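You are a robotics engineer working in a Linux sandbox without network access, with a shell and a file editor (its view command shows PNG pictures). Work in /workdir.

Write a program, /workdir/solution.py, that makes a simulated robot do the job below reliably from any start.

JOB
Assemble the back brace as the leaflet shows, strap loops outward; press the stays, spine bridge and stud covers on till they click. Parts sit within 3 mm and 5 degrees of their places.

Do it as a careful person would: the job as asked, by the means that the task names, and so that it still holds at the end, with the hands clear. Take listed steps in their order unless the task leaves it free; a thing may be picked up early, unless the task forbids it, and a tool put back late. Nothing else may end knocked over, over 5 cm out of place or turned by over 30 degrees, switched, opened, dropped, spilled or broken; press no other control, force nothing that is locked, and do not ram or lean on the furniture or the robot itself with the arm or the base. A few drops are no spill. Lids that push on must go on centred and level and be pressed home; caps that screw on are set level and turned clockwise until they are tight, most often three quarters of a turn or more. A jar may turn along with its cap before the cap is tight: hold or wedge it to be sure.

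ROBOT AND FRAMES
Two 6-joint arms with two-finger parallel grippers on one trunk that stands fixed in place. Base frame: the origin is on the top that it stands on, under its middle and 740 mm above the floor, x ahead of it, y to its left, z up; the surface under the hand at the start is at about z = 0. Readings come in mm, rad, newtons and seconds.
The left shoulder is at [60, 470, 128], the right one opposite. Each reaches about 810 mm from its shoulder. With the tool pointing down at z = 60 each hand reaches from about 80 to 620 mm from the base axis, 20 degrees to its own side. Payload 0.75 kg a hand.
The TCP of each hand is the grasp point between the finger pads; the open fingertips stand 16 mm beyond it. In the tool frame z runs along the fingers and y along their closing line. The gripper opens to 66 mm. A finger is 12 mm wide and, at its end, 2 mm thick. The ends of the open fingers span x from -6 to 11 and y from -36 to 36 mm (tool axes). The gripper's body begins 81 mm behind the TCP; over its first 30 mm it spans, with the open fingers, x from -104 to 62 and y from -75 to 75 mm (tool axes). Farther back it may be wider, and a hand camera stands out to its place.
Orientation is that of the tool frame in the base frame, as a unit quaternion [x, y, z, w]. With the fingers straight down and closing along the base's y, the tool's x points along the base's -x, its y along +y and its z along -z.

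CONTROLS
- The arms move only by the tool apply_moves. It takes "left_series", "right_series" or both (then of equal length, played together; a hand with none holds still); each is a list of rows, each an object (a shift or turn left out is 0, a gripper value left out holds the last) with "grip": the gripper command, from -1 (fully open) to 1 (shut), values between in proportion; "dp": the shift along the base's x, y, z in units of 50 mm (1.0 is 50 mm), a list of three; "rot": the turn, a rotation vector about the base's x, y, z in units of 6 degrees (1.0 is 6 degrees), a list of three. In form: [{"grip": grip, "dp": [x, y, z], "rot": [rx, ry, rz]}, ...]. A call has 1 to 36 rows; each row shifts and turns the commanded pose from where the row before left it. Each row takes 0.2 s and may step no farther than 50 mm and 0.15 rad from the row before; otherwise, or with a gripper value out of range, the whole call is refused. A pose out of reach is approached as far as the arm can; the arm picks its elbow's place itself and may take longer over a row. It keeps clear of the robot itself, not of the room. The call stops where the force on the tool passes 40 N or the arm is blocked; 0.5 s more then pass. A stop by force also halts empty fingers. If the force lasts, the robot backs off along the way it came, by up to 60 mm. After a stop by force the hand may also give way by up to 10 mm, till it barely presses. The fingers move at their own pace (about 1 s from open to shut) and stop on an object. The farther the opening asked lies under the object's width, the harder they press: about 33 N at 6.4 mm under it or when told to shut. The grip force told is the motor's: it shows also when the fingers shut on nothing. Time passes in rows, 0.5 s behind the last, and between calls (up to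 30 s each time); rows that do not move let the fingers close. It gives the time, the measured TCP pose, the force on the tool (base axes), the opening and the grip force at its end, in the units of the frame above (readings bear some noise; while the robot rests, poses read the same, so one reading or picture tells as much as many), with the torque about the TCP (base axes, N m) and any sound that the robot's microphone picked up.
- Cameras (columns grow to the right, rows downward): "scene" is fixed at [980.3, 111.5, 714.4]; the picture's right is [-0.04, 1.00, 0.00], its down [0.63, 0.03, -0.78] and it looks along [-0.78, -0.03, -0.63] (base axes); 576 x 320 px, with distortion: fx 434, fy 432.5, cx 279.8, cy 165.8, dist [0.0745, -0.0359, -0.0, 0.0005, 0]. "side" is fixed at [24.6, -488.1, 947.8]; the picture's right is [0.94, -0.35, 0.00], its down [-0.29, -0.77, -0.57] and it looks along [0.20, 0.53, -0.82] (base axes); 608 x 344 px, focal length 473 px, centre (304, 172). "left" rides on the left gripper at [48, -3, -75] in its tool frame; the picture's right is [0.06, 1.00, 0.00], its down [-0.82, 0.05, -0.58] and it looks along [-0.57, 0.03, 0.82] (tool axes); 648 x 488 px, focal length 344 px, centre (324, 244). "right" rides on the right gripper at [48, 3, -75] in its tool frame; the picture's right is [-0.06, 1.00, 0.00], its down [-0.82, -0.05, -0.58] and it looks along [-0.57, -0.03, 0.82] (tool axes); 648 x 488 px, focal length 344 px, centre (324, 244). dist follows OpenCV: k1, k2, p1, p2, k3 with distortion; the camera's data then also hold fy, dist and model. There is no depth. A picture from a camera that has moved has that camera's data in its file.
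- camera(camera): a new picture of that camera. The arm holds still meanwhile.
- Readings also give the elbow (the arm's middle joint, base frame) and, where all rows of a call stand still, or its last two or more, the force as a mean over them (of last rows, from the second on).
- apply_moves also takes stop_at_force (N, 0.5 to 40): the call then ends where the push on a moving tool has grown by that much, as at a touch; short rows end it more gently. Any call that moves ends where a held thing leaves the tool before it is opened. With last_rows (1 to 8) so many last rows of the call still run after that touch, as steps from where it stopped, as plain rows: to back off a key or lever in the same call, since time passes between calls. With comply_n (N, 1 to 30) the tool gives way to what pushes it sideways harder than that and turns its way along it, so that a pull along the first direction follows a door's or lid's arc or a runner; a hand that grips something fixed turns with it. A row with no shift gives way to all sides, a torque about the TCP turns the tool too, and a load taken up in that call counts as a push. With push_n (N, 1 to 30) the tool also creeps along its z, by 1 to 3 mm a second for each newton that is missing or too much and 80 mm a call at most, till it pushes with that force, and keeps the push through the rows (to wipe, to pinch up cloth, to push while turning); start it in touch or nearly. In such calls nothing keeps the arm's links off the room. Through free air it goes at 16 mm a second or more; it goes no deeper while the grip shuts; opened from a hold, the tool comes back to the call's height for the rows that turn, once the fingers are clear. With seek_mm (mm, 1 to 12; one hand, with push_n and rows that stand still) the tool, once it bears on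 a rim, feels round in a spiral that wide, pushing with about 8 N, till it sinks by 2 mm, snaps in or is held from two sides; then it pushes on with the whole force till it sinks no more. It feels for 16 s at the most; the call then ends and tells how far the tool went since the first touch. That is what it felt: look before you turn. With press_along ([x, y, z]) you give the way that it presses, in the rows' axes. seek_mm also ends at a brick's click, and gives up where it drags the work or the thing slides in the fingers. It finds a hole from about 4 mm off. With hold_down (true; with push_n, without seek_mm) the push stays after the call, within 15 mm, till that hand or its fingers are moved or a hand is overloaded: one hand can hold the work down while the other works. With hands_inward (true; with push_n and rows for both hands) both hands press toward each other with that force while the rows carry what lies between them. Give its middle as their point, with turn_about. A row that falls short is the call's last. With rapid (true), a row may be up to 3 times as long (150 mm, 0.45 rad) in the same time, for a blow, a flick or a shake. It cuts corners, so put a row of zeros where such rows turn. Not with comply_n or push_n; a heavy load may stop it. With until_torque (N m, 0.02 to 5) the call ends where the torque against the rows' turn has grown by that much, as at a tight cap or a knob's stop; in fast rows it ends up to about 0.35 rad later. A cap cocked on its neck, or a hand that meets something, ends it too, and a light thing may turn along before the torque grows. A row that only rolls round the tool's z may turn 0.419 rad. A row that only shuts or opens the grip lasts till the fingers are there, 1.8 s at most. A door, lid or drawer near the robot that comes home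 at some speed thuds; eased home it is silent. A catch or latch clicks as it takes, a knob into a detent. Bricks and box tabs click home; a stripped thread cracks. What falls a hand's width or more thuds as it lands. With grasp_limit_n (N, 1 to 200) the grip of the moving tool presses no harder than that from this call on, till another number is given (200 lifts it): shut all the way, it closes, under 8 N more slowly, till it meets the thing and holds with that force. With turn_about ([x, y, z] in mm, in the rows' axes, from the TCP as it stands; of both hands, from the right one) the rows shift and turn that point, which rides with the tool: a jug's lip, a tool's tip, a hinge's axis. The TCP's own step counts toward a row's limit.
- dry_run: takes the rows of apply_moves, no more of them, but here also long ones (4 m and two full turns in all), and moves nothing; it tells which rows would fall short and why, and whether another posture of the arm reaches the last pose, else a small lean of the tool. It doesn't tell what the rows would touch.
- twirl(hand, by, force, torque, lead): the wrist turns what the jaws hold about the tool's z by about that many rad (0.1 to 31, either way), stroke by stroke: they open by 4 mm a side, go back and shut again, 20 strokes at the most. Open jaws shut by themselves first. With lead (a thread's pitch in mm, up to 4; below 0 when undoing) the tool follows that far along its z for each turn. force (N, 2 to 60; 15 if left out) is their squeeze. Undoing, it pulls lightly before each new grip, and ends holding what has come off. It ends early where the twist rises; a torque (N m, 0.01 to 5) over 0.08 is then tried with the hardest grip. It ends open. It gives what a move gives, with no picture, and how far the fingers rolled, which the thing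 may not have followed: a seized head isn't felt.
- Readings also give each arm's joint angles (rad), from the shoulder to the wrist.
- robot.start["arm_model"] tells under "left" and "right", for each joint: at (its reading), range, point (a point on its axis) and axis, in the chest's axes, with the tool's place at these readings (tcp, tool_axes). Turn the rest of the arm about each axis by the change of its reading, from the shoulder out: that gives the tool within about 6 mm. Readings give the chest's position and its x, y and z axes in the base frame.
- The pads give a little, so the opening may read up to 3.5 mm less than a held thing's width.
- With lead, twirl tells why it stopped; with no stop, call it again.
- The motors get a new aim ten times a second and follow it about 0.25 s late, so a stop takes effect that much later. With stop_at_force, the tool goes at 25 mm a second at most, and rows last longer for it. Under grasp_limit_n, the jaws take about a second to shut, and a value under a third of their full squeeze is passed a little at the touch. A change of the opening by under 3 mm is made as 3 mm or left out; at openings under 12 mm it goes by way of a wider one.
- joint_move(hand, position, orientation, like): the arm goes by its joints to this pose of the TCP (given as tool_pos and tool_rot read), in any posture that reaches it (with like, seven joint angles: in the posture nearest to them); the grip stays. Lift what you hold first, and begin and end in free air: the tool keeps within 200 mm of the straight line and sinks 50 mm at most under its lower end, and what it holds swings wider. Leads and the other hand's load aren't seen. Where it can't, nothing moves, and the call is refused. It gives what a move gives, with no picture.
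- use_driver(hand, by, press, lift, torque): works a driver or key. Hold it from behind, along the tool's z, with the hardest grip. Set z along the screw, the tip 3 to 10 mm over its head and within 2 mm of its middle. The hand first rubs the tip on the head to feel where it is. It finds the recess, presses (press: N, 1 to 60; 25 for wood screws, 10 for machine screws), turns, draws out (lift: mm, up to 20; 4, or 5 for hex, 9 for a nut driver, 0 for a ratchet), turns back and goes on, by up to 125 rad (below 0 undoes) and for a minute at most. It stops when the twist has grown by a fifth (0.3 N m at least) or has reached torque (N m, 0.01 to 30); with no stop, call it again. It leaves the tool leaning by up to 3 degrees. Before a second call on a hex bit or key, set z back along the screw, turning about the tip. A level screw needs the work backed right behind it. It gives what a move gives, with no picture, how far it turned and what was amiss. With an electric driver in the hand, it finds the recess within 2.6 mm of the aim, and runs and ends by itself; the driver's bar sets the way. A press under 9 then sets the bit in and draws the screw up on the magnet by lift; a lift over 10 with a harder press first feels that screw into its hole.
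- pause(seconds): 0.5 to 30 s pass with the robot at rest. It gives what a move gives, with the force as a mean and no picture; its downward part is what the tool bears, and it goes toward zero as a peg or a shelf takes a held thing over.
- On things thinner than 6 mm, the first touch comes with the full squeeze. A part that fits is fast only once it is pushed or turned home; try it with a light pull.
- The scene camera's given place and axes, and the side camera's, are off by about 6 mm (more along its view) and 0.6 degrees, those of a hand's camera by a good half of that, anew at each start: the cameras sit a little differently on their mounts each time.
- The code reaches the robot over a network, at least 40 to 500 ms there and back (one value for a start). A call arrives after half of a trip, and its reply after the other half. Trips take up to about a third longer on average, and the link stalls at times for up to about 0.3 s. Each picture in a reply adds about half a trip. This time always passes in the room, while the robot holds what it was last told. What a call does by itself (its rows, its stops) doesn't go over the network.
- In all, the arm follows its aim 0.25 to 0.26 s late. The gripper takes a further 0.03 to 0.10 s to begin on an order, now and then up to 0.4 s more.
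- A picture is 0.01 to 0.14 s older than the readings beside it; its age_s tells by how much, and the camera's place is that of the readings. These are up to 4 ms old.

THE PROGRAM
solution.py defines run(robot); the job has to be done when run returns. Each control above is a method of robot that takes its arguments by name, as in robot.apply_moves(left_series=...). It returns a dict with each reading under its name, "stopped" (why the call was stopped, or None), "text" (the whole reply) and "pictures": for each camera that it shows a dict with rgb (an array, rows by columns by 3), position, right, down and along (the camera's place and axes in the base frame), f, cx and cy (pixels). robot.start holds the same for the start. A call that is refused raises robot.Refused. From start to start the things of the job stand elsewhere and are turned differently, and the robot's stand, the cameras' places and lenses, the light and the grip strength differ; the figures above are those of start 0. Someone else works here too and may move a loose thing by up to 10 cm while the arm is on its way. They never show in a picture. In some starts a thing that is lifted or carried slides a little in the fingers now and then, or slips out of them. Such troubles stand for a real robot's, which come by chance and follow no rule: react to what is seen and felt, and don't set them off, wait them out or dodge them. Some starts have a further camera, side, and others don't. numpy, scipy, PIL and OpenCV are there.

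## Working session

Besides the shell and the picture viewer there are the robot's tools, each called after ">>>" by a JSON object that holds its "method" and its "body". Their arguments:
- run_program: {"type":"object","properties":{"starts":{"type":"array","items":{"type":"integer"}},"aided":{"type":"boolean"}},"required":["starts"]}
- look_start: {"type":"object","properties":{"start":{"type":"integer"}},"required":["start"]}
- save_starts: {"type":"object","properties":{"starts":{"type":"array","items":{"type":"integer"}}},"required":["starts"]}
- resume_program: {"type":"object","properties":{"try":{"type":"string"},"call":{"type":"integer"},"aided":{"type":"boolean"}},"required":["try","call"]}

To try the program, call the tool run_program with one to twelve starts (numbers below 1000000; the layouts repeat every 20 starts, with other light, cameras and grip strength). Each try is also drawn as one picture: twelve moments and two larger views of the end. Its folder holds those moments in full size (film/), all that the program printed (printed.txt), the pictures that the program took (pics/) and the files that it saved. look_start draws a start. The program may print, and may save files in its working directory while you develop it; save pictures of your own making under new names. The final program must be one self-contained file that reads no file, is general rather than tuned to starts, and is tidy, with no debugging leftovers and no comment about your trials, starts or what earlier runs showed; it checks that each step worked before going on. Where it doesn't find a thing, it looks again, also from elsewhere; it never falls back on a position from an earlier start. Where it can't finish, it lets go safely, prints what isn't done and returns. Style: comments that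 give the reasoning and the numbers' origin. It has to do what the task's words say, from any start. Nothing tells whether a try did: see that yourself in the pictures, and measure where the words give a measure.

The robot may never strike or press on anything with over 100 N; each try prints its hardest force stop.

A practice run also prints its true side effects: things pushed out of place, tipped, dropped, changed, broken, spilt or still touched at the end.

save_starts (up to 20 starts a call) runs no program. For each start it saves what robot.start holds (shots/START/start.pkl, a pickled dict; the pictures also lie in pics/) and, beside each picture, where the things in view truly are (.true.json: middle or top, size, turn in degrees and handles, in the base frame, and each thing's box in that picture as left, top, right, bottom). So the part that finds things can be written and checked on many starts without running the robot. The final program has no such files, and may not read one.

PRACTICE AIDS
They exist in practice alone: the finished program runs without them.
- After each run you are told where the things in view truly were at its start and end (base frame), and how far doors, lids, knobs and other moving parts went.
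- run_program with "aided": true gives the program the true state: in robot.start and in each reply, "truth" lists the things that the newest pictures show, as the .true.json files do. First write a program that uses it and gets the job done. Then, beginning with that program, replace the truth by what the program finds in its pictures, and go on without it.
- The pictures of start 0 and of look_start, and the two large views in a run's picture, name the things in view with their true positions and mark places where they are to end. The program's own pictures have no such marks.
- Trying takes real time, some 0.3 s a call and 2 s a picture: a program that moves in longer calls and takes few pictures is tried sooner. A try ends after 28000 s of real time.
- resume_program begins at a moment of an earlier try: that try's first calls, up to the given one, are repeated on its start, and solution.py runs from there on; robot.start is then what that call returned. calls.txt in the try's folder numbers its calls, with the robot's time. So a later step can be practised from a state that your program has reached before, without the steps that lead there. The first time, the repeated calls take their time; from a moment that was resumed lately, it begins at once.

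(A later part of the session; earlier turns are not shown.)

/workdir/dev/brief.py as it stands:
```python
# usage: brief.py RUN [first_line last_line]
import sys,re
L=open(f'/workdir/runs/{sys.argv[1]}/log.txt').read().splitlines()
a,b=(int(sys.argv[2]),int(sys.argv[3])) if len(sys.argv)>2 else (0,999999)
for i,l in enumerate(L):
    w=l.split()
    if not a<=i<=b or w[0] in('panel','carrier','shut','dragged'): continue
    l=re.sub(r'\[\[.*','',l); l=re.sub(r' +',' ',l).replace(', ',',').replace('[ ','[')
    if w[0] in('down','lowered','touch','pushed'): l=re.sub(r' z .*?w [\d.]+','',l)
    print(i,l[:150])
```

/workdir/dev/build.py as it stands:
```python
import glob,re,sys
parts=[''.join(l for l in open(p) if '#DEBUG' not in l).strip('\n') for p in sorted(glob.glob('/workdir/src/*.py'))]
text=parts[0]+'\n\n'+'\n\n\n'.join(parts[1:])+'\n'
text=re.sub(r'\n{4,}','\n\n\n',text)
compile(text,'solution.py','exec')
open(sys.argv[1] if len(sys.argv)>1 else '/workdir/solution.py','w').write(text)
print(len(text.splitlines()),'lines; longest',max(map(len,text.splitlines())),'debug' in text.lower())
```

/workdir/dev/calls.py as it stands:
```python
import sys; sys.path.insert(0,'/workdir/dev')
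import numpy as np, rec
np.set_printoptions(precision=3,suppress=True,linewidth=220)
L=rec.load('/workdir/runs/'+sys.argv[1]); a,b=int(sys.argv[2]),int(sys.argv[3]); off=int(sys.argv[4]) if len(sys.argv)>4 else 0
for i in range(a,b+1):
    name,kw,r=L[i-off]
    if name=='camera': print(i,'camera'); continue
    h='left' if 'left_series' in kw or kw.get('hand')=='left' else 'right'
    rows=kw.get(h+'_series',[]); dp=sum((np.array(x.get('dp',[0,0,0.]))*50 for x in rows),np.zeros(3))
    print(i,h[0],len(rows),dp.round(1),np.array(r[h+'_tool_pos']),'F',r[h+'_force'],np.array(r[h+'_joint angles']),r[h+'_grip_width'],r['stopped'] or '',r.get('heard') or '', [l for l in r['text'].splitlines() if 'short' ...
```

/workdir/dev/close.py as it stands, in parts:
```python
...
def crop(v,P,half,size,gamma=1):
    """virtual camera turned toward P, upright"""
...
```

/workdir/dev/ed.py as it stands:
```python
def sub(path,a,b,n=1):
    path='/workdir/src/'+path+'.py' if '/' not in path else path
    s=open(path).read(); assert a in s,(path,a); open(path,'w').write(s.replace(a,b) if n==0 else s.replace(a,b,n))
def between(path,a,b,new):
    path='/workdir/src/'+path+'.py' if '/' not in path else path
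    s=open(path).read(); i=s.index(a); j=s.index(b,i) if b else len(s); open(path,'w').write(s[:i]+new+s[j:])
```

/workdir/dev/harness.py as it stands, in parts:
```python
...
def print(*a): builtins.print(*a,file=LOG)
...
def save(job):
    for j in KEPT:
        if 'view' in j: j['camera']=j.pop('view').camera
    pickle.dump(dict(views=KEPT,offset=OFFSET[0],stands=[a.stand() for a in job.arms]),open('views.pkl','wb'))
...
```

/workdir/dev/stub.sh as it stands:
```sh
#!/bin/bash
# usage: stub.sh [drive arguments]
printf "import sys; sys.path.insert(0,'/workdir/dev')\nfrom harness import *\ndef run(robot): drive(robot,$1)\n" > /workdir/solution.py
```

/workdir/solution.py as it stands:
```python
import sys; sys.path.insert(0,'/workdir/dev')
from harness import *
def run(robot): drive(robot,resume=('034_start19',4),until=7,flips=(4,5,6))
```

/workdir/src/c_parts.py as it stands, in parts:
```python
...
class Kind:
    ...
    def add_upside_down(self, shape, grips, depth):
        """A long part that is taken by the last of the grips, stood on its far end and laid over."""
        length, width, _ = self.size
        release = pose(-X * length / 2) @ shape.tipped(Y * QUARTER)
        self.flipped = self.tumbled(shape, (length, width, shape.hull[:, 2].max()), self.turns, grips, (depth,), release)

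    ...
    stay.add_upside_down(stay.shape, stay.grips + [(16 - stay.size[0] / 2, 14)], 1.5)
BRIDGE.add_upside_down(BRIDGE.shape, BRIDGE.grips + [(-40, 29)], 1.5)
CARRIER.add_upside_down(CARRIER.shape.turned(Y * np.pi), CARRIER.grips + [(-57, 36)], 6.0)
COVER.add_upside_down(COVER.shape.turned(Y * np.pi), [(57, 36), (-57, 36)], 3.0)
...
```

View /workdir/runs/035_start19/fit_012_held.jpg

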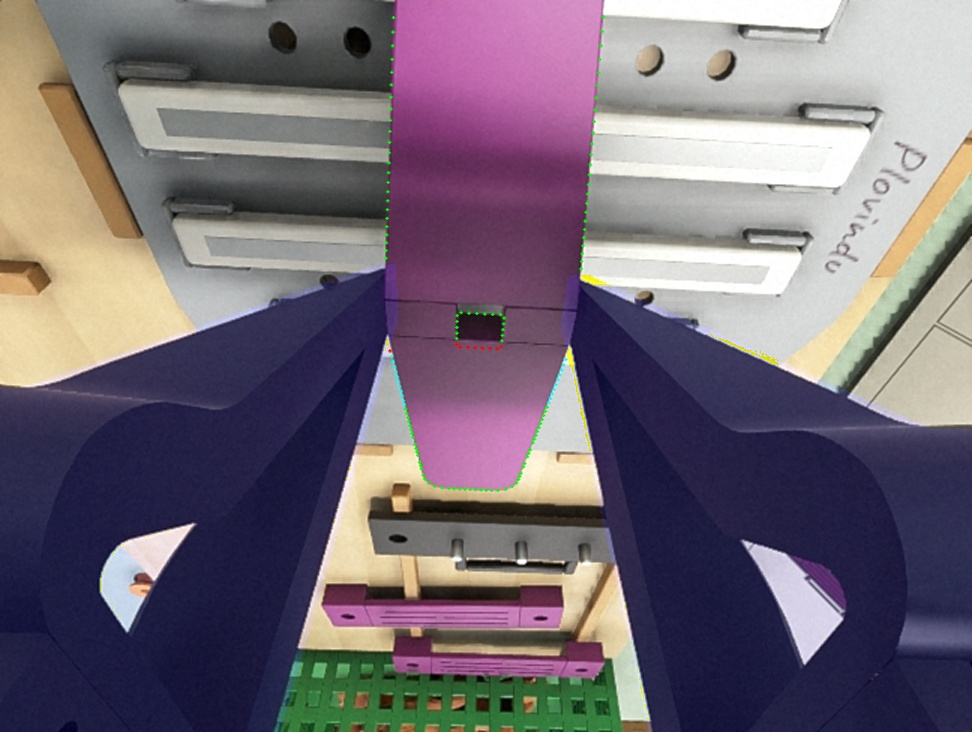

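```bash
cd /workdir/dev && PYTHONPATH=. python - <<'E'
from ed import *
sub('c_parts',"BRIDGE.add_upside_down(BRIDGE.shape, BRIDGE.grips + [(-40, 29)], 1.5)\n","")
E
cd /workdir; ls runs/034_start17/ck*; python dev/calls.py 034_start17 1154 1170 | cut -c1-200; python dev/brief.py 034_start17 | tail -70 | cut -c1-170
```

```text
runs/034_start17/ck_0055_s0.pkl
runs/034_start17/ck_0108_s1.pkl
runs/034_start17/ck_0166_s2.pkl
runs/034_start17/ck_0224_s3.pkl
runs/034_start17/ck_0305_s4.pkl
runs/034_start17/ck_0413_s5.pkl
runs/034_start17/ck_0496_s6.pkl
runs/034_start17/ck_0576_s7.pkl
runs/034_start17/ck_0651_s8.pkl
runs/034_start17/ck_0724_s9.pkl
runs/034_start17/ck_0796_s10.pkl
runs/034_start17/ck_0871_s11.pkl
runs/034_start17/ck_0944_s12.pkl
runs/034_start17/ck_1015_s13.pkl
runs/034_start17/ck_1145_s14.pkl
runs/034_start17/ck_1802_s15.pkl
runs/034_start17/ck_1900_s16.pkl
runs/034_start17/ck_2041_s17.pkl
1154 r 5 [ -0.8  -1.1 -18.7] [ 383.5 -390.9   39.2] F [0.2, 0.7, 1.8] [ 0.265  0.122  0.     2.089 -0.052  0.948  0.218] 47.9   
1155 r 3 [-0.3  0.5 -2.1] [ 383.2 -391.    37.7] F [-1.2, 0.2, 1.5] [ 0.265  0.127  0.     2.091 -0.052  0.946  0.218] 47.9   
1156 r 3 [ 0.   0.  -2.3] [ 383.7 -390.8   35.6] F [0.8, 0.2, 2.1] [ 0.265  0.131  0.     2.093 -0.054  0.935  0.218] 47.9   
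1157 r 3 [-0.3 -0.  -2.5] [ 383.5 -390.9   33.3] F [0.4, 0.1, 2.3] [ 0.265  0.136  0.     2.096 -0.054  0.927  0.218] 47.9   
1158 r 3 [-0.6  1.7 -2.6] [ 383.9 -390.5   31.6] F [0.7, -0.6, 2.2] [ 0.265  0.14   0.     2.098 -0.054  0.922  0.22 ] 47.9   
1159 r 1 [0. 0. 0.] [ 383.1 -390.7   30.4] F [1.8, -0.3, 5.3] [ 0.267  0.141  0.     2.101 -0.054  0.916  0.22 ] 35.0   
1160 r 5 [ 6.3 -0.2 50.8] [ 384.3 -390.9   70.8] F [0.6, 0.0, -3.3] [ 0.267  0.068  0.     2.039 -0.052  1.056  0.215] 35.0   
1161 r 23 [ 21.8 258.5  12.7] [ 411.6 -136.    87.5] F [-3.6, -4.7, -0.8] [ 0.778  0.51   0.     1.309 -0.045  1.344  0.806] 43.7   
1162 r 1 [0. 0. 0.] [ 411.6 -135.7   87.6] F [-2.6, -3.8, -0.1] [ 0.778  0.51   0.     1.309 -0.044  1.344  0.806] 0.0   
1163 r 3 [ 0.  0. 30.] [ 410.7 -134.9  105.3] F [0.9, 0.5, -2.4] [ 0.78   0.51   0.     1.248 -0.044  1.424  0.808] 0.0   
1164 r 0 [0. 0. 0.] [ 409.8 -135.5  106.3] F [-4.7, -3.4, -0.9] [ 0.78   0.51   0.     1.246 -0.044  1.433  0.808] 0.0   
1165 r 2 [-0.9 -0.6  1. ] [ 409.8 -135.4  106.5] F [-1.8, -0.8, -0.6] [ 0.78   0.51   0.     1.246 -0.044  1.433  0.808] 0.0   
1166 r 1 [0. 0. 0.] [ 410.2 -135.6  106.5] F [2.4, 2.3, 0.1] [ 0.78   0.51   0.     1.246 -0.045  1.433  0.808] 6.1   
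1167 r 6 [-0.1 -1.1 66.6] [ 409.8 -135.9  164. ] F [0.7, -0.1, -2.5] [ 0.78   0.49   0.     1.084 -0.044  1.618  0.806] 6.1   
1168 r 15 [-117.5   -5.3   30.3] [ 296.5 -139.6  205.2] F [3.5, 4.3, 1.3] [ 0.929  0.098  0.     1.529  0.044  1.422 -0.658] 66.1   
1169 camera
1170 r 5 [  6.3 -85.   28.5] [ 299.9 -222.2  236.4] F [3.5, 3.5, 2.0] [ 0.829 -0.038  0.     1.588 -0.049  1.607 -0.742] 66.1   
364  lowered 5.6 @2209 
365  held #455 39 0.79 0.44 [-1.3 0.1 0.5 0.2 7.4 0. ] z 64.6
367  lowered 5.9 @2221 
368  held #456 39 0.95 1.0 [0. 0.1 -0. 0.2 0.3 0. ] z 66.1
370  lowered 6.1 @2234 
371  held #457 39 0.97 1.0 [0. 0. -0. 0.1 0.1 0. ] z 65.7
373  lowered 6.4 @2247 
374  held #458 38 0.95 1.0 [-0.2 0. 0. 0.1 1.4 0. ] z 68.5
376  lowered 6.3 @2260 
377  held #459 39 0.92 0.88 [-0.1 0. 0. 0.1 1.1 0. ] z 66.6
379  lowered 5.4 @2274 
380  held #460 39 0.92 0.88 [-0.2 0. 0. 0.2 1. 0. ] z 67.3
382  lowered 5.4 @2287 
383 Step 18: the stud cover would not go on.
384  stock 2 of 2 [('sver',-189,140,9,0),('sver*',26,-2,9,25)]
385 17 stud cover* [26. -2. 9.] None
386 Step 18: the fingers cannot get at the stud cover.
387  stock 2 of 2 [('sver',-190,140,8,0),('sver**',127,-169,8,46)]
388 17 stud cover [-190. 140. 8.] ('right',(0,6.0,0,18),7.7,True)
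389  lying #481 63 0.92 0.87 [-0.8 -0. 0.5 -0.1 0.1 -73. ] z 9.0
390 Step 18: the stud cover has got out of reach.
391  stock 2 of 2 [('sver',-190,140,9,0),('sver*',-17,27,11,38)]
392 17 stud cover* [-17. 27. 11.] None
393 Step 18: the fingers cannot get at the stud cover.
394  stock 2 of 2 [('sver',-190,141,9,0),('sver**',131,-179,3,45)]
395 17 stud cover [-190. 141. 9.] ('right',(0,3.0,0,18),7.5,True)
396  lying #502 64 0.92 0.86 [-0.7 0.1 0.3 0. -0. -0. ] z 8.8
397  down @2408 [-0. -0.6 0.1] 
399  held #503 45 0.87 0.76 [-1. 0.1 -0.6 -0. 0.7 0. ] z 61.0
401  lowered 6.4 @2422 
402  held #504 45 0.8 0.71 [-0.2 -0.1 0.3 -0.2 -0.1 -0. ] z 65.1
404  lowered 6.7 @2435 
405  held #505 45 0.76 0.64 [-0.1 -0.1 0.1 -0.1 0.3 -0. ] z 65.6
407  lowered 6.9 @2445 
408  held #506 45 0.69 0.37 [0.2 0.1 -0.2 0. 0.2 0. ] z 63.2
410  lowered 6.7 @2456 
411  held #507 45 0.76 0.48 [-0. 0. 0. 0.1 0.1 0. ] z 63.0
413  lowered 6.7 @2467 
414  held #508 45 0.69 0.32 [0. 0. -0. 0.1 -0. 0. ] z 63.7
416  lowered 6.5 @2480 
417  held #509 44 0.82 0.69 [-0.1 -0. 0. 0. 0.3 0. ] z 63.7
419  lowered 6.5 @2493 
420  held #510 45 0.87 0.75 [-0.1 -0. 0. -0.1 0.5 -0. ] z 63.9
422  lowered 6.5 @2504 
423  held #511 44 0.82 0.69 [-0.1 -0. 0.2 -0. -0. -0. ] z 65.4
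425  lowered 6.7 @2517 
426 Step 18: the stud cover would not go on.
427  stock 2 of 2 [('sver',-191,140,9,0),('sver**',131,-181,4,45)]
428 17 stud cover [-191. 140. 9.] ('right',(0,3.0,0,10),7.7,True)
429  lying #522 72 0.83 0.66 [-1. 0.1 0.3 -0. 0. -0. ] z 8.9
430  down @2564 [1.7 1.3 0. ] 
431  down @2568 [1.5 2.1 -0.3] 
432  down @2573 [1. 1.6 0.1] 
434  held #523 39 0.87 0.72 [-0.3 0. -0.3 -0.1 0.3 0. ] z 66.0
436  lowered 5.7 @2588 
437  held #524 42 0.88 0.73 [-0.9 0. 0.3 -0. 5.9 0. ] z 67.2
439  lowered 5.6 @2601 
440  held #525 39 0.9 0.76 [-0.9 0.1 0.2 0.1 6.1 0. ] z 66.6
442  lowered 6.3 @2614 
443  held #526 41 0.88 0.75 [-0.5 0. 0.1 0.1 3.8 0. ] z 67.2
445 Step 18: the stud cover has slid too far in the fingers.
446  stock 2 of 2 [('sver',-193,138,9,0),('sver',123,-7,2,41)]
447 17 stud cover [123. -7. 2.] None
448 Step 18: the fingers cannot get at the stud cover.
449  stock 2 of 2 [('sver',-193,138,8,0),('sver**',123,199,3,54)]
450 17 stud cover** [123. 199. 3.] None
451 Step 18: the fingers cannot get at the stud cover.
452 GIVING UP step 18 failed 12 times
453 Not fitted: stud cover (step 18),stud cover (step 19).
454 done 17 cpu 1661 MB 648
```

```bash
cd /workdir && dev/stub.sh "resume=('034_start17',14,1166)" && cat solution.py
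```

```text
import sys; sys.path.insert(0,'/workdir/dev')
from harness import *
def run(robot): drive(robot,resume=('034_start17',14,1166))
```

>>> {"method": "resume_program", "body": {"try": "034_start17", "call": 1166, "aided": true}}

```text
start 17: the program ran to its end; ended at 2453 s after 328 calls; force stops 0; side effects: none; picture: runs/036_start17/film.png
truly, at the start (base frame, mm): pulley carrier middle [405.0, -228.0, 24.0], turned -90.0 degrees; lace pulley middle [230.0, -195.0, 13.0], turned 176.0 degrees; lace pulley middle [74.0, 8.0, 4.0], turned -20.0 degrees; lace pulley middle [240.0, -258.0, 13.0], turned 92.0 degrees; pulley cover middle [405.0, -315.0, 24.0], turned -90.0 degrees; pulley carrier middle [405.0, 122.0, 24.0], turned -90.0 degrees; lace pulley middle [214.0, -135.0, 13.0], turned 130.0 degrees; lace pulley middle [168.0, -27.0, 4.0], turned 67.0 degrees; lace pulley middle [60.0, -94.0, 4.0], turned 113.0 degrees; pulley cover middle [355.0, -392.0, 16.0], turned 95.0 degrees; short stay middle [405.0, 276.0, 21.0], turned -90.0 degrees; long stay middle [405.0, 320.0, 21.0], turned -90.0 degrees; long stay middle [405.0, 232.0, 21.0], turned -90.0 degrees; short stay middle [405.0, 188.0, 21.0], turned -90.0 degrees; stud cover middle [192.0, 97.0, 15.0], turned 129.0 degrees; stud cover middle [41.0, 123.0, 6.0], turned 123.0 degrees
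truly, at the end (base frame, mm): pulley carrier middle [382.0, -142.0, 20.0], turned -90.0 degrees; lace pulley middle [381.0, -134.0, 22.0], turned 136.0 degrees; lace pulley middle [412.0, 45.0, 22.0], turned -117.0 degrees; lace pulley middle [351.0, -135.0, 22.0], turned 65.0 degrees; pulley cover middle [380.0, 46.0, 25.0], turned 90.0 degrees; pulley carrier middle [381.0, 53.0, 20.0], turned 90.0 degrees; lace pulley middle [413.0, -135.0, 22.0], turned 77.0 degrees; lace pulley middle [382.0, 45.0, 22.0], turned 60.0 degrees; pulley cover middle [382.0, -134.0, 25.0], turned -90.0 degrees; short stay middle [381.0, 4.0, 17.0], turned -90.0 degrees; long stay middle [381.0, -28.0, 17.0], turned -90.0 degrees; long stay middle [381.0, -60.0, 17.0], turned -90.0 degrees; short stay middle [381.0, -92.0, 17.0], turned 90.0 degrees; stud cover middle [321.0, -135.0, 38.0], turned 100.0 degrees; stud cover middle [441.0, -134.0, 38.0], turned 33.0 degrees; stud cover middle [441.0, 46.0, 38.0], turned -115.0 degrees
The brace is assembled.
done 19 cpu 15 MB 229
```

```bash
cd /workdir && python dev/brief.py 036_start17 | cut -c1-150 | head -90
```

```text
0  stock 5 of 5 [('pver^',3,-130,18,2)]
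1 14 pulley cover^ [3. -130. 18.] ('right',(-57,3.0,180,-35),12.4,True)
2  lying #10 140 0.93 0.74 [-0.2 0.2 -0.1 0.1 -0.1 0.1] z 18.1
3  down @1203 [-0.5 0. 0.1] 
5  travel 80 False @1204 z 23.5 F [2. 1. 3.] w 35.0 
6  lowered 0.8 @1216 
7  swung @1217 z 139.5 F [2. -3. 13.] w 35.0 [0.3 -0.2 0. ] 
8  swung @1218 z 138.8 F [1. -5. 8.] w 35.0 [0.9 1.3 1.6] 
9  swung @1219 z 137.0 F [1. -4. 9.] w 35.0 [1.2 0.5 2. ] 
10  swung @1220 z 132.4 F [1. -4. 7.] w 35.0 [1.1 -1.1 2.7] 
11  swung @1221 z 126.0 F [0. -4. 4.] w 35.0 [1.4 -1.2 2.8] 
12  swung @1222 z 117.5 F [1. -4. 3.] w 35.0 [2.1 -1.3 2.8] 
13  swung @1223 z 106.4 F [-1. -3. 4.] w 35.0 [2.8 -2.3 3.5] 
14  swung @1224 z 93.8 F [-0. -2. 5.] w 35.0 [3.4 -3.1 3.7] 
15  swung @1225 z 79.9 F [-1. -2. 4.] w 35.0 [3.6 -3.2 3.6] 
16  swung @1226 z 65.0 F [-1. -2. 3.] w 35.0 [3.8 -2.7 3.3] 
17  swung @1227 z 48.5 F [-1. -2. 4.] w 35.0 [3.8 -2.9 3.6] 
18  swung @1228 z 31.0 F [-1. -2. 4.] w 35.0 [4. -3.1 4.2] 
19  swung @1229 z 14.1 F [-1. -2. 3.] w 35.0 [3.9 -3.8 3.9] 
20 14 pulley cover [-90. -288. 9.] ('right',(0,5.0,0,0),3.2,True)
21  lying #11 193 0.99 1.0 [7.4 4. 0. -0. 0.1 0. ] z 9.0
22  down @1242 [-0.3 -0.3 0.3] 
24  held #12 166 0.99 1.0 [-0.6 0.1 -0.3 0.1 -0.1 0.4] z 67.0
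26  lowered -0.1 @1262 
27  seated #13 174 1.0 1.0 [-0.6 0.5 0. 0.1 -0.2 -0. ] z 18.0
28 15 stud cover [-170. 340. 8.] ('left',(0,3.0,0,18),3.9,True)
29  lying #14 63 0.94 0.93 [-0.1 0. 0.5 0.1 -0.1 0. ] z 8.9
30  down @1279 [-0.3 -0.5 -0.2] 
32  held #15 40 0.82 0.55 [-0.5 -0.3 -0.1 -0. 0.5 -0. ] z 66.2
34  lowered 0.7 @1296 
35  seated #16 66 0.97 1.0 [0. -0.3 0.9 -0. 0.3 -0. ] z 32.9
36  touch left (0,12.5,0,18) 1.5 @1314 
37  pushed @1320 [1.4 -1.4 -0.1] snap 
38 16 stud cover [-183. 211. 9.] ('left',(0,3.0,0,0),3.0,True)
39  lying #17 68 1.0 1.0 [-0.2 0. 0.4 -0.1 0. -0. ] z 8.9
40  down @1332 [0.2 -0.2 -0.7] 
42  held #18 40 0.78 0.67 [-0.2 -0.3 -0. 0. 0.3 -0. ] z 65.7
44  lowered 0.5 @1349 
45  seated #19 70 0.8 0.61 [0.3 -0.3 0.7 -0.2 0.3 -0. ] z 32.7
46  touch left (0,12.5,0,0) 1.3 @1367 
47  pushed @1371 [-0.2 -0.4 -0.3] snap 
48 17 stud cover [-338. 168. -0.] ('right',(0,3.0,0,26),6.3,True)
49  lying #20 63 0.89 0.82 [-0.5 0.8 -0. 0.1 0. 0. ] z -0.2
50  travel 80 False @1377 z 69.0 F [-0. -8. -0.] w 25.1 
51  down @1386 [-0.5 -0.3 -0.4] 
53  held #21 43 0.88 0.81 [-1.3 0. -0.9 0. 0.6 0. ] z 63.1
55  lowered 4.6 @1401 
56  held #22 42 0.9 0.82 [-0.1 0. 0. -0. 0.6 -0. ] z 64.4
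58  lowered 3.3 @1415 
59  seated #23 69 0.96 0.95 [-0.4 -0.1 0.6 0. 0.4 -0. ] z 32.6
60  touch right (0,12.5,0,0) 0.7 @1434 
61  pushed @1439 [0.5 0.4 0.1] snap 
62 18 stud cover [-188. 142. 8.] ('right',(0,3.0,0,18),3.9,True)
63  lying #24 61 0.93 0.91 [-0.5 0.2 0.6 0.1 0.2 -0. ] z 8.8
64  down @1450 [-0.3 1.7 1.5] 
66  held #25 40 0.68 0.28 [-0.5 0.1 -0.4 -0.2 0.6 -0. ] z 66.6
68  lowered 0.6 @1467 
69  seated #26 66 0.92 0.88 [0.2 0.3 0.9 -0.1 0.2 0. ] z 32.9
70  touch right (0,12.5,0,0) 0.5 @1485 
71  pushed @1488 [-0.3 0.5 0.4] snap 
72 The brace is assembled.
73 done 19 cpu 15 MB 229
```

View /workdir/runs/036_start17/film.png

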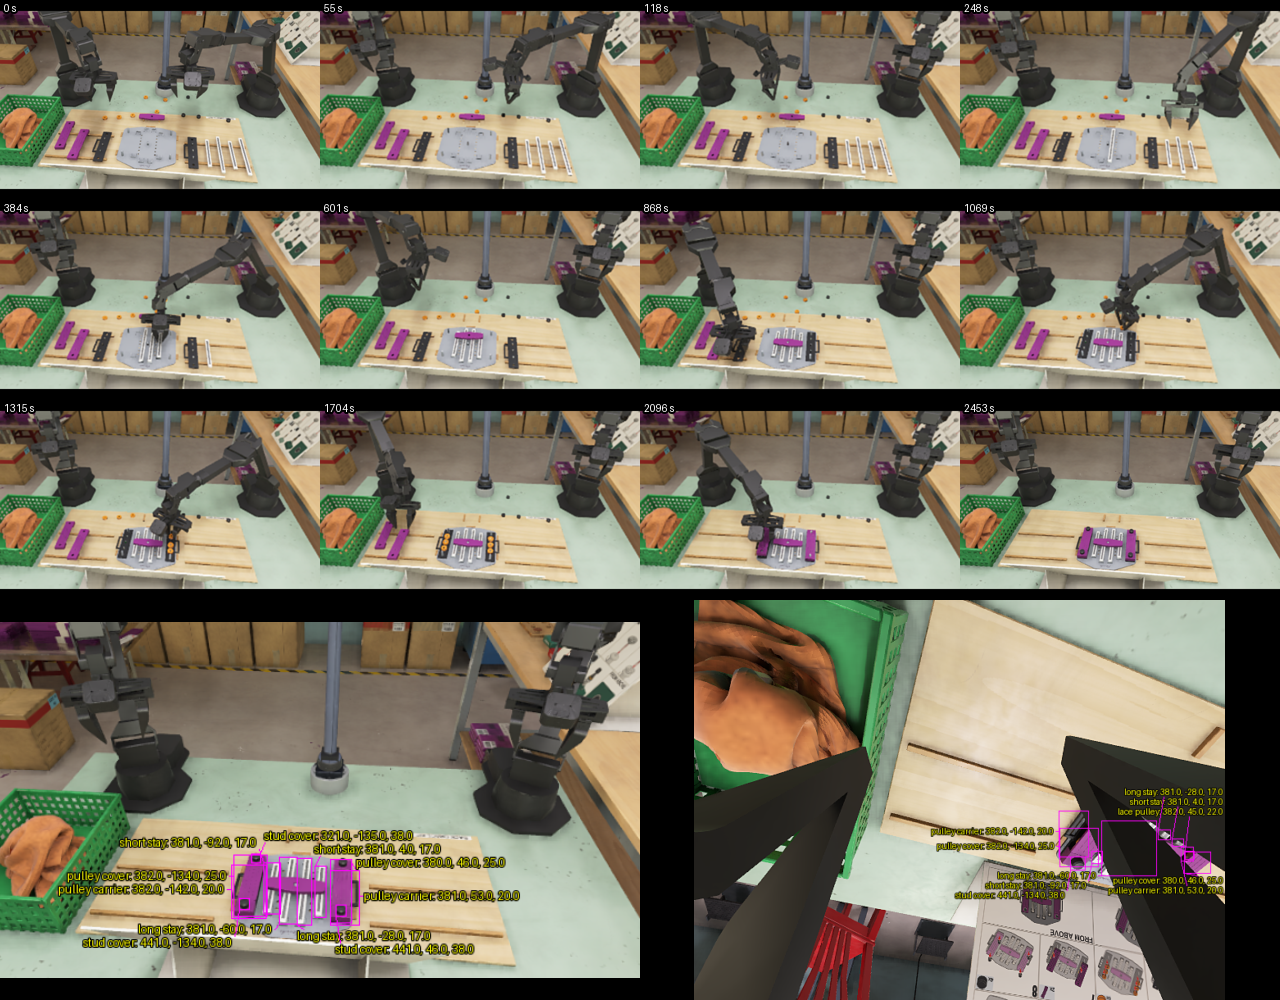

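```bash
cd /workdir && python dev/build.py && grep -n "self_debug\|debug" solution.py
```

```text
2171 lines; longest 155 False
```

>>> {"method": "run_program", "body": {"starts": [29,32,33,35]}}

```text
start 29: the program ran to its end; ended at 1632 s after 1108 calls; force stops 0; side effects: none; picture: runs/037_start29/film.png
truly, at the start (base frame, mm): pulley carrier middle [367.0, -219.0, 23.0], turned 84.0 degrees; lace pulley middle [143.0, -129.0, 4.0], turned -14.0 degrees; lace pulley middle [211.0, -159.0, 13.0], turned -27.0 degrees; lace pulley middle [84.0, -77.0, 4.0], turned -124.0 degrees; pulley cover middle [350.0, -300.0, 16.0], turned 99.0 degrees; pulley carrier middle [405.0, 122.0, 24.0], turned -90.0 degrees; lace pulley middle [192.0, -222.0, 13.0], turned -170.0 degrees; lace pulley middle [79.0, -189.0, 4.0], turned -179.0 degrees; lace pulley middle [260.0, -215.0, 13.0], turned 126.0 degrees; pulley cover middle [405.0, -390.0, 24.0], turned -90.0 degrees; short stay middle [405.0, 276.0, 21.0], turned -90.0 degrees; long stay middle [405.0, 320.0, 21.0], turned -90.0 degrees; long stay middle [405.0, 232.0, 21.0], turned -90.0 degrees; short stay middle [405.0, 188.0, 21.0], turned -90.0 degrees; stud cover middle [247.0, 240.0, 15.0], turned 53.0 degrees; stud cover middle [253.0, 337.0, 15.0], turned -30.0 degrees
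truly, at the end (base frame, mm): pulley carrier middle [380.0, -142.0, 20.0], turned -90.0 degrees; lace pulley middle [381.0, 45.0, 22.0], turned 32.0 degrees; lace pulley middle [350.0, 45.0, 22.0], turned -41.0 degrees; lace pulley middle [412.0, 45.0, 22.0], turned -2.0 degrees; pulley cover middle [381.0, 46.0, 25.0], turned -90.0 degrees; pulley carrier middle [381.0, 53.0, 20.0], turned 90.0 degrees; lace pulley middle [349.0, -134.0, 22.0], turned 161.0 degrees; lace pulley middle [411.0, -134.0, 22.0], turned 120.0 degrees; lace pulley middle [380.0, -134.0, 22.0], turned 111.0 degrees; pulley cover middle [381.0, -134.0, 25.0], turned -90.0 degrees; short stay middle [381.0, 4.0, 17.0], turned -90.0 degrees; long stay middle [381.0, -28.0, 17.0], turned -90.0 degrees; long stay middle [380.0, -60.0, 17.0], turned -90.0 degrees; short stay middle [380.0, -92.0, 17.0], turned 90.0 degrees; stud cover middle [440.0, -134.0, 38.0], turned -8.0 degrees; stud cover middle [441.0, 46.0, 38.0], turned 93.0 degrees
Step 1: the long stay does not sit at its place.
Step 6: the pulley carrier lies otherwise than it seemed to.
Step 16: the stud cover is not between the fingers.
The brace is assembled.

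start 32: the program ran to its end; ended at 1650 s after 993 calls; force stops 0; side effects: none; picture: runs/037_start32/film.png
truly, at the start (base frame, mm): pulley carrier middle [405.0, -128.0, 24.0], turned -90.0 degrees; lace pulley middle [112.0, 67.0, 4.0], turned 101.0 degrees; lace pulley middle [149.0, -3.0, 4.0], turned 164.0 degrees; lace pulley middle [104.0, -94.0, 4.0], turned 97.0 degrees; pulley cover middle [426.0, -230.0, 16.0], turned 87.0 degrees; pulley carrier middle [405.0, 222.0, 24.0], turned -90.0 degrees; lace pulley middle [145.0, -185.0, 4.0], turned -57.0 degrees; lace pulley middle [234.0, -185.0, 13.0], turned 93.0 degrees; lace pulley middle [201.0, -239.0, 13.0], turned -30.0 degrees; pulley cover middle [405.0, -290.0, 24.0], turned -90.0 degrees; short stay middle [405.0, 376.0, 21.0], turned -90.0 degrees; long stay middle [405.0, 420.0, 21.0], turned -90.0 degrees; long stay middle [405.0, 332.0, 21.0], turned -90.0 degrees; short stay middle [405.0, 288.0, 21.0], turned -90.0 degrees; stud cover middle [289.0, 417.0, 15.0], turned -112.0 degrees; stud cover middle [150.0, 268.0, 6.0], turned 149.0 degrees
truly, at the end (base frame, mm): pulley carrier middle [379.0, -44.0, 20.0], turned -90.0 degrees; lace pulley middle [412.0, 144.0, 22.0], turned 147.0 degrees; lace pulley middle [381.0, 144.0, 22.0], turned -152.0 degrees; lace pulley middle [350.0, 144.0, 22.0], turned 156.0 degrees; pulley cover middle [381.0, 144.0, 25.0], turned -91.0 degrees; pulley carrier middle [381.0, 152.0, 20.0], turned 90.0 degrees; lace pulley middle [411.0, -36.0, 22.0], turned -88.0 degrees; lace pulley middle [379.0, -36.0, 22.0], turned 80.0 degrees; lace pulley middle [348.0, -35.0, 22.0], turned -60.0 degrees; pulley cover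 middle [379.0, -36.0, 25.0], turned -90.0 degrees; short stay middle [380.0, 102.0, 17.0], turned -90.0 degrees; long stay middle [380.0, 70.0, 17.0], turned -90.0 degrees; long stay middle [380.0, 38.0, 17.0], turned -90.0 degrees; short stay middle [379.0, 6.0, 17.0], turned -90.0 degrees; stud cover middle [441.0, 144.0, 38.0], turned -144.0 degrees; stud cover middle [439.0, -36.0, 38.0], turned 91.0 degrees
The brace is assembled.

start 33: the program ran to its end; ended at 1464 s after 988 calls; force stops 0; side effects: none; picture: runs/037_start33/film.png
truly, at the start (base frame, mm): pulley carrier middle [385.0, -141.0, 21.0], turned 82.0 degrees; lace pulley middle [189.0, -204.0, 13.0], turned -45.0 degrees; lace pulley middle [168.0, 101.0, 4.0], turned 163.0 degrees; lace pulley middle [144.0, -241.0, 4.0], turned 125.0 degrees; pulley cover middle [405.0, -215.0, 24.0], turned -90.0 degrees; pulley carrier middle [405.0, 222.0, 24.0], turned -90.0 degrees; lace pulley middle [171.0, -108.0, 4.0], turned -150.0 degrees; lace pulley middle [231.0, -122.0, 13.0], turned -5.0 degrees; lace pulley middle [133.0, -60.0, 4.0], turned 41.0 degrees; pulley cover middle [323.0, -302.0, 16.0], turned -102.0 degrees; short stay middle [405.0, 376.0, 21.0], turned -90.0 degrees; long stay middle [405.0, 420.0, 21.0], turned -90.0 degrees; long stay middle [405.0, 332.0, 21.0], turned -90.0 degrees; short stay middle [405.0, 288.0, 21.0], turned -90.0 degrees; stud cover middle [213.0, 327.0, 15.0], turned -19.0 degrees; stud cover middle [145.0, 209.0, 6.0], turned -40.0 degrees
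truly, at the end (base frame, mm): pulley carrier middle [380.0, -43.0, 20.0], turned -90.0 degrees; lace pulley middle [380.0, -36.0, 22.0], turned -60.0 degrees; lace pulley middle [349.0, -35.0, 22.0], turned -144.0 degrees; pulley cover middle [381.0, 144.0, 25.0], turned 90.0 degrees; pulley carrier middle [381.0, 152.0, 20.0], turned 90.0 degrees; lace pulley middle [350.0, 144.0, 22.0], turned -30.0 degrees; lace pulley middle [381.0, 144.0, 22.0], turned 72.0 degrees; pulley cover middle [380.0, -36.0, 25.0], turned -90.0 degrees; short stay middle [381.0, 102.0, 17.0], turned -90.0 degrees; long stay middle [381.0, 70.0, 17.0], turned -90.0 degrees; long stay middle [381.0, 38.0, 17.0], turned -90.0 degrees; short stay middle [381.0, 6.0, 17.0], turned -90.0 degrees; stud cover middle [441.0, 144.0, 38.0], turned -18.0 degrees; stud cover middle [441.0, -36.0, 38.0], turned -70.0 degrees; stud cover middle [321.0, -36.0, 38.0], turned -18.0 degrees; stud cover middle [321.0, 144.0, 38.0], turned 89.0 degrees
Step 13: the pulley is not between the fingers.
The brace is assembled.

start 35: the program ran to its end; ended at 1426 s after 964 calls; force stops 0; side effects: none; picture: runs/037_start35/film.png
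truly, at the start (base frame, mm): pulley carrier middle [350.0, -229.0, 24.0], turned -67.0 degrees; lace pulley middle [164.0, -75.0, 4.0], turned -149.0 degrees; lace pulley middle [155.0, -166.0, 4.0], turned 93.0 degrees; lace pulley middle [272.0, -238.0, 13.0], turned -42.0 degrees; pulley cover middle [405.0, -315.0, 24.0], turned -90.0 degrees; pulley carrier middle [405.0, 122.0, 24.0], turned -90.0 degrees; lace pulley middle [141.0, -242.0, 4.0], turned -109.0 degrees; lace pulley middle [191.0, -207.0, 13.0], turned -27.0 degrees; lace pulley middle [119.0, -71.0, 4.0], turned 104.0 degrees; pulley cover middle [405.0, -390.0, 24.0], turned -90.0 degrees; short stay middle [405.0, 276.0, 21.0], turned -90.0 degrees; long stay middle [405.0, 320.0, 21.0], turned -90.0 degrees; long stay middle [405.0, 232.0, 21.0], turned -90.0 degrees; short stay middle [405.0, 188.0, 21.0], turned -90.0 degrees; stud cover middle [215.0, 93.0, 15.0], turned -116.0 degrees; stud cover middle [272.0, 239.0, 15.0], turned -96.0 degrees
truly, at the end (base frame, mm): pulley carrier middle [382.0, -142.0, 20.0], turned -90.0 degrees; lace pulley middle [381.0, 45.0, 22.0], turned -166.0 degrees; lace pulley middle [350.0, 45.0, 22.0], turned 77.0 degrees; pulley cover middle [380.0, 46.0, 25.0], turned -90.0 degrees; pulley carrier middle [381.0, 53.0, 20.0], turned 90.0 degrees; lace pulley middle [351.0, -134.0, 22.0], turned -137.0 degrees; lace pulley middle [412.0, -134.0, 22.0], turned -57.0 degrees; lace pulley middle [412.0, 45.0, 22.0], turned 147.0 degrees; pulley cover middle [381.0, -135.0, 25.0], turned -90.0 degrees; short stay middle [381.0, 3.0, 17.0], turned -90.0 degrees; long stay middle [381.0, -29.0, 17.0], turned -90.0 degrees; long stay middle [381.0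, -61.0, 17.0], turned -90.0 degrees; short stay middle [381.0, -93.0, 17.0], turned 90.0 degrees; stud cover middle [321.0, -135.0, 38.0], turned -145.0 degrees; stud cover middle [320.0, 45.0, 38.0], turned -109.0 degrees; stud cover middle [441.0, -134.0, 38.0], turned 128.0 degrees
The brace is assembled.
```

```bash
cd /workdir && cp solution.py /workdir/dev/solution_v1.py && ls runs/037_start29 runs/037_start29/film && python - <<'E'
from PIL import Image
ims=[Image.open(f'/workdir/runs/037_start{s}/film.png') for s in (29,32,33,35)]
print(ims[0].size)
W=Image.new('RGB',(1280,720))
for i,im in enumerate(ims):
    W.paste(im.crop((0,620,640,980)),((i%2)*640,(i//2)*360))
W.save('/tmp/ends.png')
E
```

```text
runs/037_start29:
calls.txt
film
film.png
pics
printed.txt
solution.py

runs/037_start29/film:
00_0s.png
01_51s.png
02_95s.png
03_180s.png
04_254s.png
05_398s.png
06_556s.png
07_801s.png
08_936s.png
09_1155s.png
10_1353s.png
11_1632s.png
(1280, 1000)
```

View /tmp/ends.png

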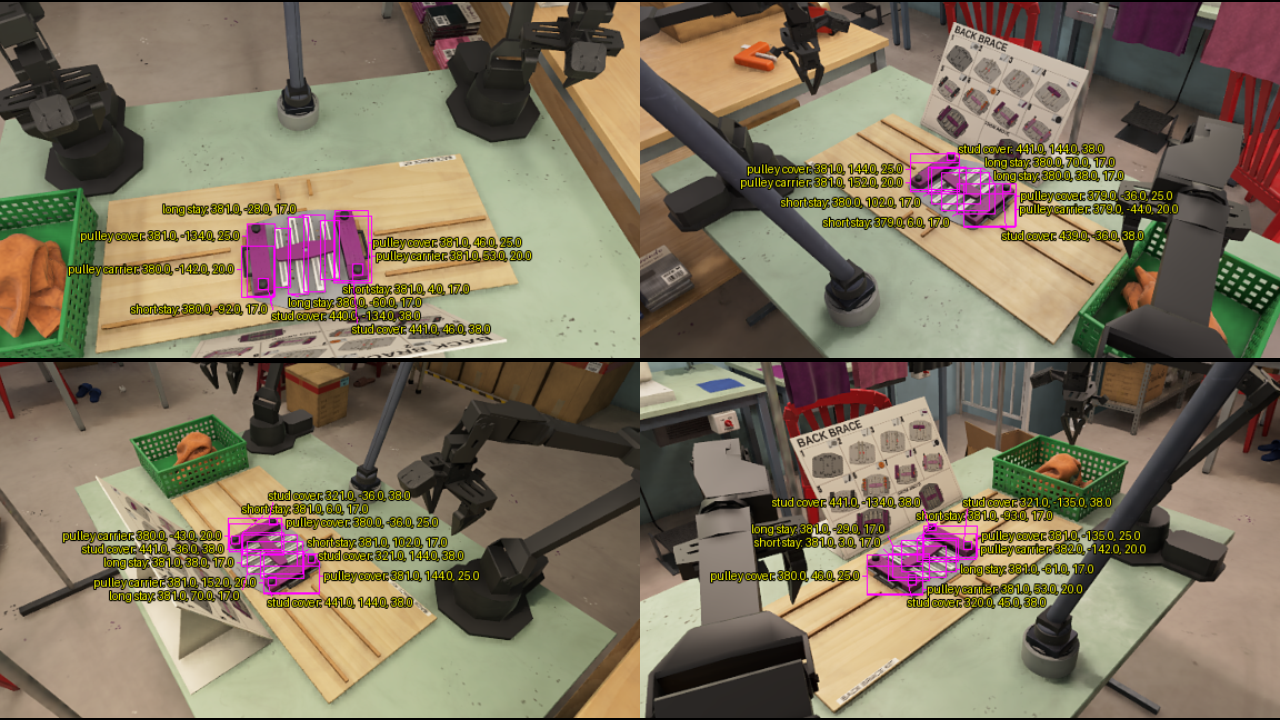

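```bash
cd /workdir && cp -r src /tmp/src_before_tidy && awk 'length>120 && !/#DEBUG/ {n[FILENAME]++} END {for (f in n) print f, n[f]}' src/*.py; cat dev/ed.py; cat dev/core.py; sed -n 1,200p dev/rec.py | head -70
```

```text
src/g_room.py 1
src/c_parts.py 9
src/h_find.py 7
src/j_job.py 14
src/d_view.py 1
src/i_plan.py 5
src/f_arm.py 1
def sub(path,a,b,n=1):
    path='/workdir/src/'+path+'.py' if '/' not in path else path
    s=open(path).read(); assert a in s,(path,a); open(path,'w').write(s.replace(a,b) if n==0 else s.replace(a,b,n))
def between(path,a,b,new):
    path='/workdir/src/'+path+'.py' if '/' not in path else path
    s=open(path).read(); i=s.index(a); j=s.index(b,i) if b else len(s); open(path,'w').write(s[:i]+new+s[j:])
import json
import glob,os
for _f in [os.path.basename(p)[:-3] for p in sorted(glob.glob('/workdir/src/*.py'))]: exec(compile(open(f'/workdir/src/{_f}.py').read(),f'/workdir/src/{_f}.py','exec'))
def loadview(path):
    j=json.load(open(path[:-4]+'.json')); j['rgb']=cv2.imread(path)[:,:,::-1].copy()
    U,_,V=np.linalg.svd(np.array([j['right'],j['down'],j['along']]).T)
    v=View(j,pose(j['position'],U@V)); v.path=path; return v
def draw(view,fits,s=2):
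    im=cv2.resize(view.rgb[:,:,::-1],None,fx=s,fy=s,interpolation=cv2.INTER_CUBIC)
    im[~cv2.resize(view.free.astype(np.uint8),None,fx=s,fy=s,interpolation=cv2.INTER_NEAREST).astype(bool),0]+=40
    for f in fits:
        if not f.count: continue
        k=0
        for v,e in f.sets:
            if v is view:
                for p,m in zip(e.pixel,f.miss[k:k+len(e)]):
                    cv2.circle(im,tuple(int(round(a)) for a in((p+0.5)*s-0.5)*16),16,(0,255,0) if abs(m)<0.6 else (255,255,0) if abs(m)<1.2 else (0,0,255),-1,cv2.LINE_AA,4)
            k+=len(e)
    return im
def nominal_mount(h):
    s=1 if h=='left' else -1
    return pose((47.9,-3*s,-74.5),rot(Z*-s*3.45*DEG)@rot(Y*-35*DEG)@np.array([[0,-1,0],[1,0,0],[0,0,1.]]))
def fit_mount(views,h,opening=66.):
    M=nominal_mount(h); vs=[]
    import copy
    for v in views: u=copy.copy(v); u.camera=np.eye(4); vs.append(u)
    # tool pose in the camera frame
    T=inv(M); A=np.eye(6); t=T[:3,3]; A[:3,3:]=-np.array([[0,-t[2],t[1]],[t[2],0,-t[0]],[-t[1],t[0],0]])
    f=Fit(vs,[(finger_shape(opening),np.eye(4))],T,A@spread(2.2,2.2,4.5,.35,.35,.35)@A.T)
    return inv(f.pose),f
import pickle
def loadviews(d):
    D=pickle.load(open(f'/workdir/runs/{d}/views.pkl','rb')); out=[]
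    for j in D['views']:
        if j['rgb'].ndim<3: j['rgb']=cv2.imdecode(j['rgb'],1)
        v=View(j,j['camera']); v.free=np.unpackbits(j['free']).reshape(v.free.shape).astype(bool); v.hand=j['hand']; v.joints=j['joints']; v.opening=j['opening']; out.append(v)
    return out,D
def topdown(views,z,x0=-380,x1=200,y0=-620,y1=620,s=1.0):
    """rows: x from far to near; columns: y from left to right (robot's view)"""
    xs=np.arange(x1,x0,-s); ys=np.arange(y1,y0,-s)
    P=np.stack([*np.meshgrid(xs,ys,indexing='ij'),np.full((len(xs),len(ys)),float(z))],-1)
    best=np.zeros(P.shape[:2]); im=np.zeros(P.shape,np.uint8)
    for v in views:
        px=v.project(P); d=P-v.camera[:3,3]; r=np.linalg.norm(d,axis=-1)
        w=v.shows(px)*(d@v.camera[:3,2]>20)*(-d[...,2]/r)**3
        c=cv2.remap(v.rgb,px.astype(np.float32),None,cv2.INTER_LINEAR)
        m=w>best; im[m]=c[m]; best[m]=w[m]
    return im[:,:,::-1].copy()
def grid(im,x0,x1,y0,y1,s,step=20):
    for x in range(int(np.ceil(x0/step)*step),int(x1),step):
        r=int(round((x1-x)/s)); im[r,::4]=(255,0,0); cv2.putText(im,str(x),(1,r-2),0,.35,(200,0,0))
    for y in range(int(np.ceil(y0/step)*step)+step,int(y1),step):
        c=int(round((y1-y)/s)); im[::4,c]=(255,0,0); cv2.putText(im,str(y),(c+1,10),0,.35,(200,0,0))
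    return im
import pickle, numpy as np
from scipy.spatial.transform import Rotation as Rot
class Rec:
    """records every call (without pixels) to log.pkl"""
    def __init__(s,robot):
        s._r=robot; s.start=robot.start; s.Refused=robot.Refused; s._f=open('log.pkl','wb'); s.n=0
        s._put('start',{},robot.start)
    def _put(s,name,kw,r):
        r=dict(r); r['pictures']={c:{k:v for k,v in p.items() if k!='rgb'} for c,p in r.get('pictures',{}).items()}
        pickle.dump((name,kw,r),s._f); s._f.flush()
    def __getattr__(s,name):
        f=getattr(s._r,name)
        def call(**kw):
            s.n+=1
            r=f(**kw); s._put(name,kw,r); return r
        return call
def load(d):
    out=[]; f=open(d+'/log.pkl','rb')
    while True:
        try: out.append(pickle.load(f))
        except (EOFError,pickle.UnpicklingError): return out
DOWN=np.array([[-1.,0,0],[0,1,0],[0,0,-1]])
def ori(yaw=0,pitch=0,roll=0):
    return Rot.from_euler('ZYX',[yaw,-pitch,roll],degrees=True).as_matrix()@DOWN
class Simple:
    def __init__(s,robot):
        s.robot=Rec(robot); s.r=robot.start
        s.cmd={h:s.pose(h) for h in('left','right')}; s.yaw={'left':[0,0,0],'right':[0,0,0]}
    def pose(s,h): return np.array(s.r[h+'_tool_pos']),Rot.from_quat(s.r[h+'_tool_rot']).as_matrix()
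    def go(s,h,p,ypr=None,grip=None,step=30,**kw):
        p0,R0=s.cmd[h]; y0=np.array(s.yaw[h],float); y1=y0 if ypr is None else np.array(ypr,float)
        d=np.array(p)-p0
        n=int(max(1,np.ceil(np.linalg.norm(d)/step),np.ceil(np.linalg.norm(y1-y0)/7)))
        rows=[]
        for i in range(n):
            R=ori(*(y0+(y1-y0)*(i+1)/n)); w=Rot.from_matrix(R@R0.T).as_rotvec(); R0=R
            rows.append({'dp':list(d/n/50),'rot':list(w/np.radians(6))})
            if grip is not None: rows[-1]['grip']=grip
        s.r=s.robot.apply_moves(**{h+'_series':rows},**kw); s.cmd[h]=(np.array(p,float),R0); s.yaw[h]=y1
        if s.r['stopped']: print('STOP',s.r['stopped'])
        return s.r
    def grip(s,h,g):
        s.r=s.robot.apply_moves(**{h+'_series':[{'grip':g}]}); return s.r
    def pic(s,h): return s.robot.camera(camera=h)['pictures'][h]
class _P(pickle.Pickler):
    def persistent_id(s,o):
        if isinstance(o,Rec): return 'robot'
        if o is Rec.shapes.get(id(o),(None,))[0] and o is not None: return Rec.shapes[id(o)][1]
Rec.shapes={}
def checkpoint(robot,name,state):
    import gzip
    with gzip.open(f'ck_{robot.n:04d}_{name}.pkl','wb',1) as f: _P(f).dump(state)
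def restore(robot,path,names={}):
    class U(pickle.Unpickler):
        def persistent_load(s,p): return robot if p=='robot' else names[p]
    robot.n=int(path.split('ck_')[1][:4])
    import gzip
    return U(gzip.open(path,'rb')).load()
```

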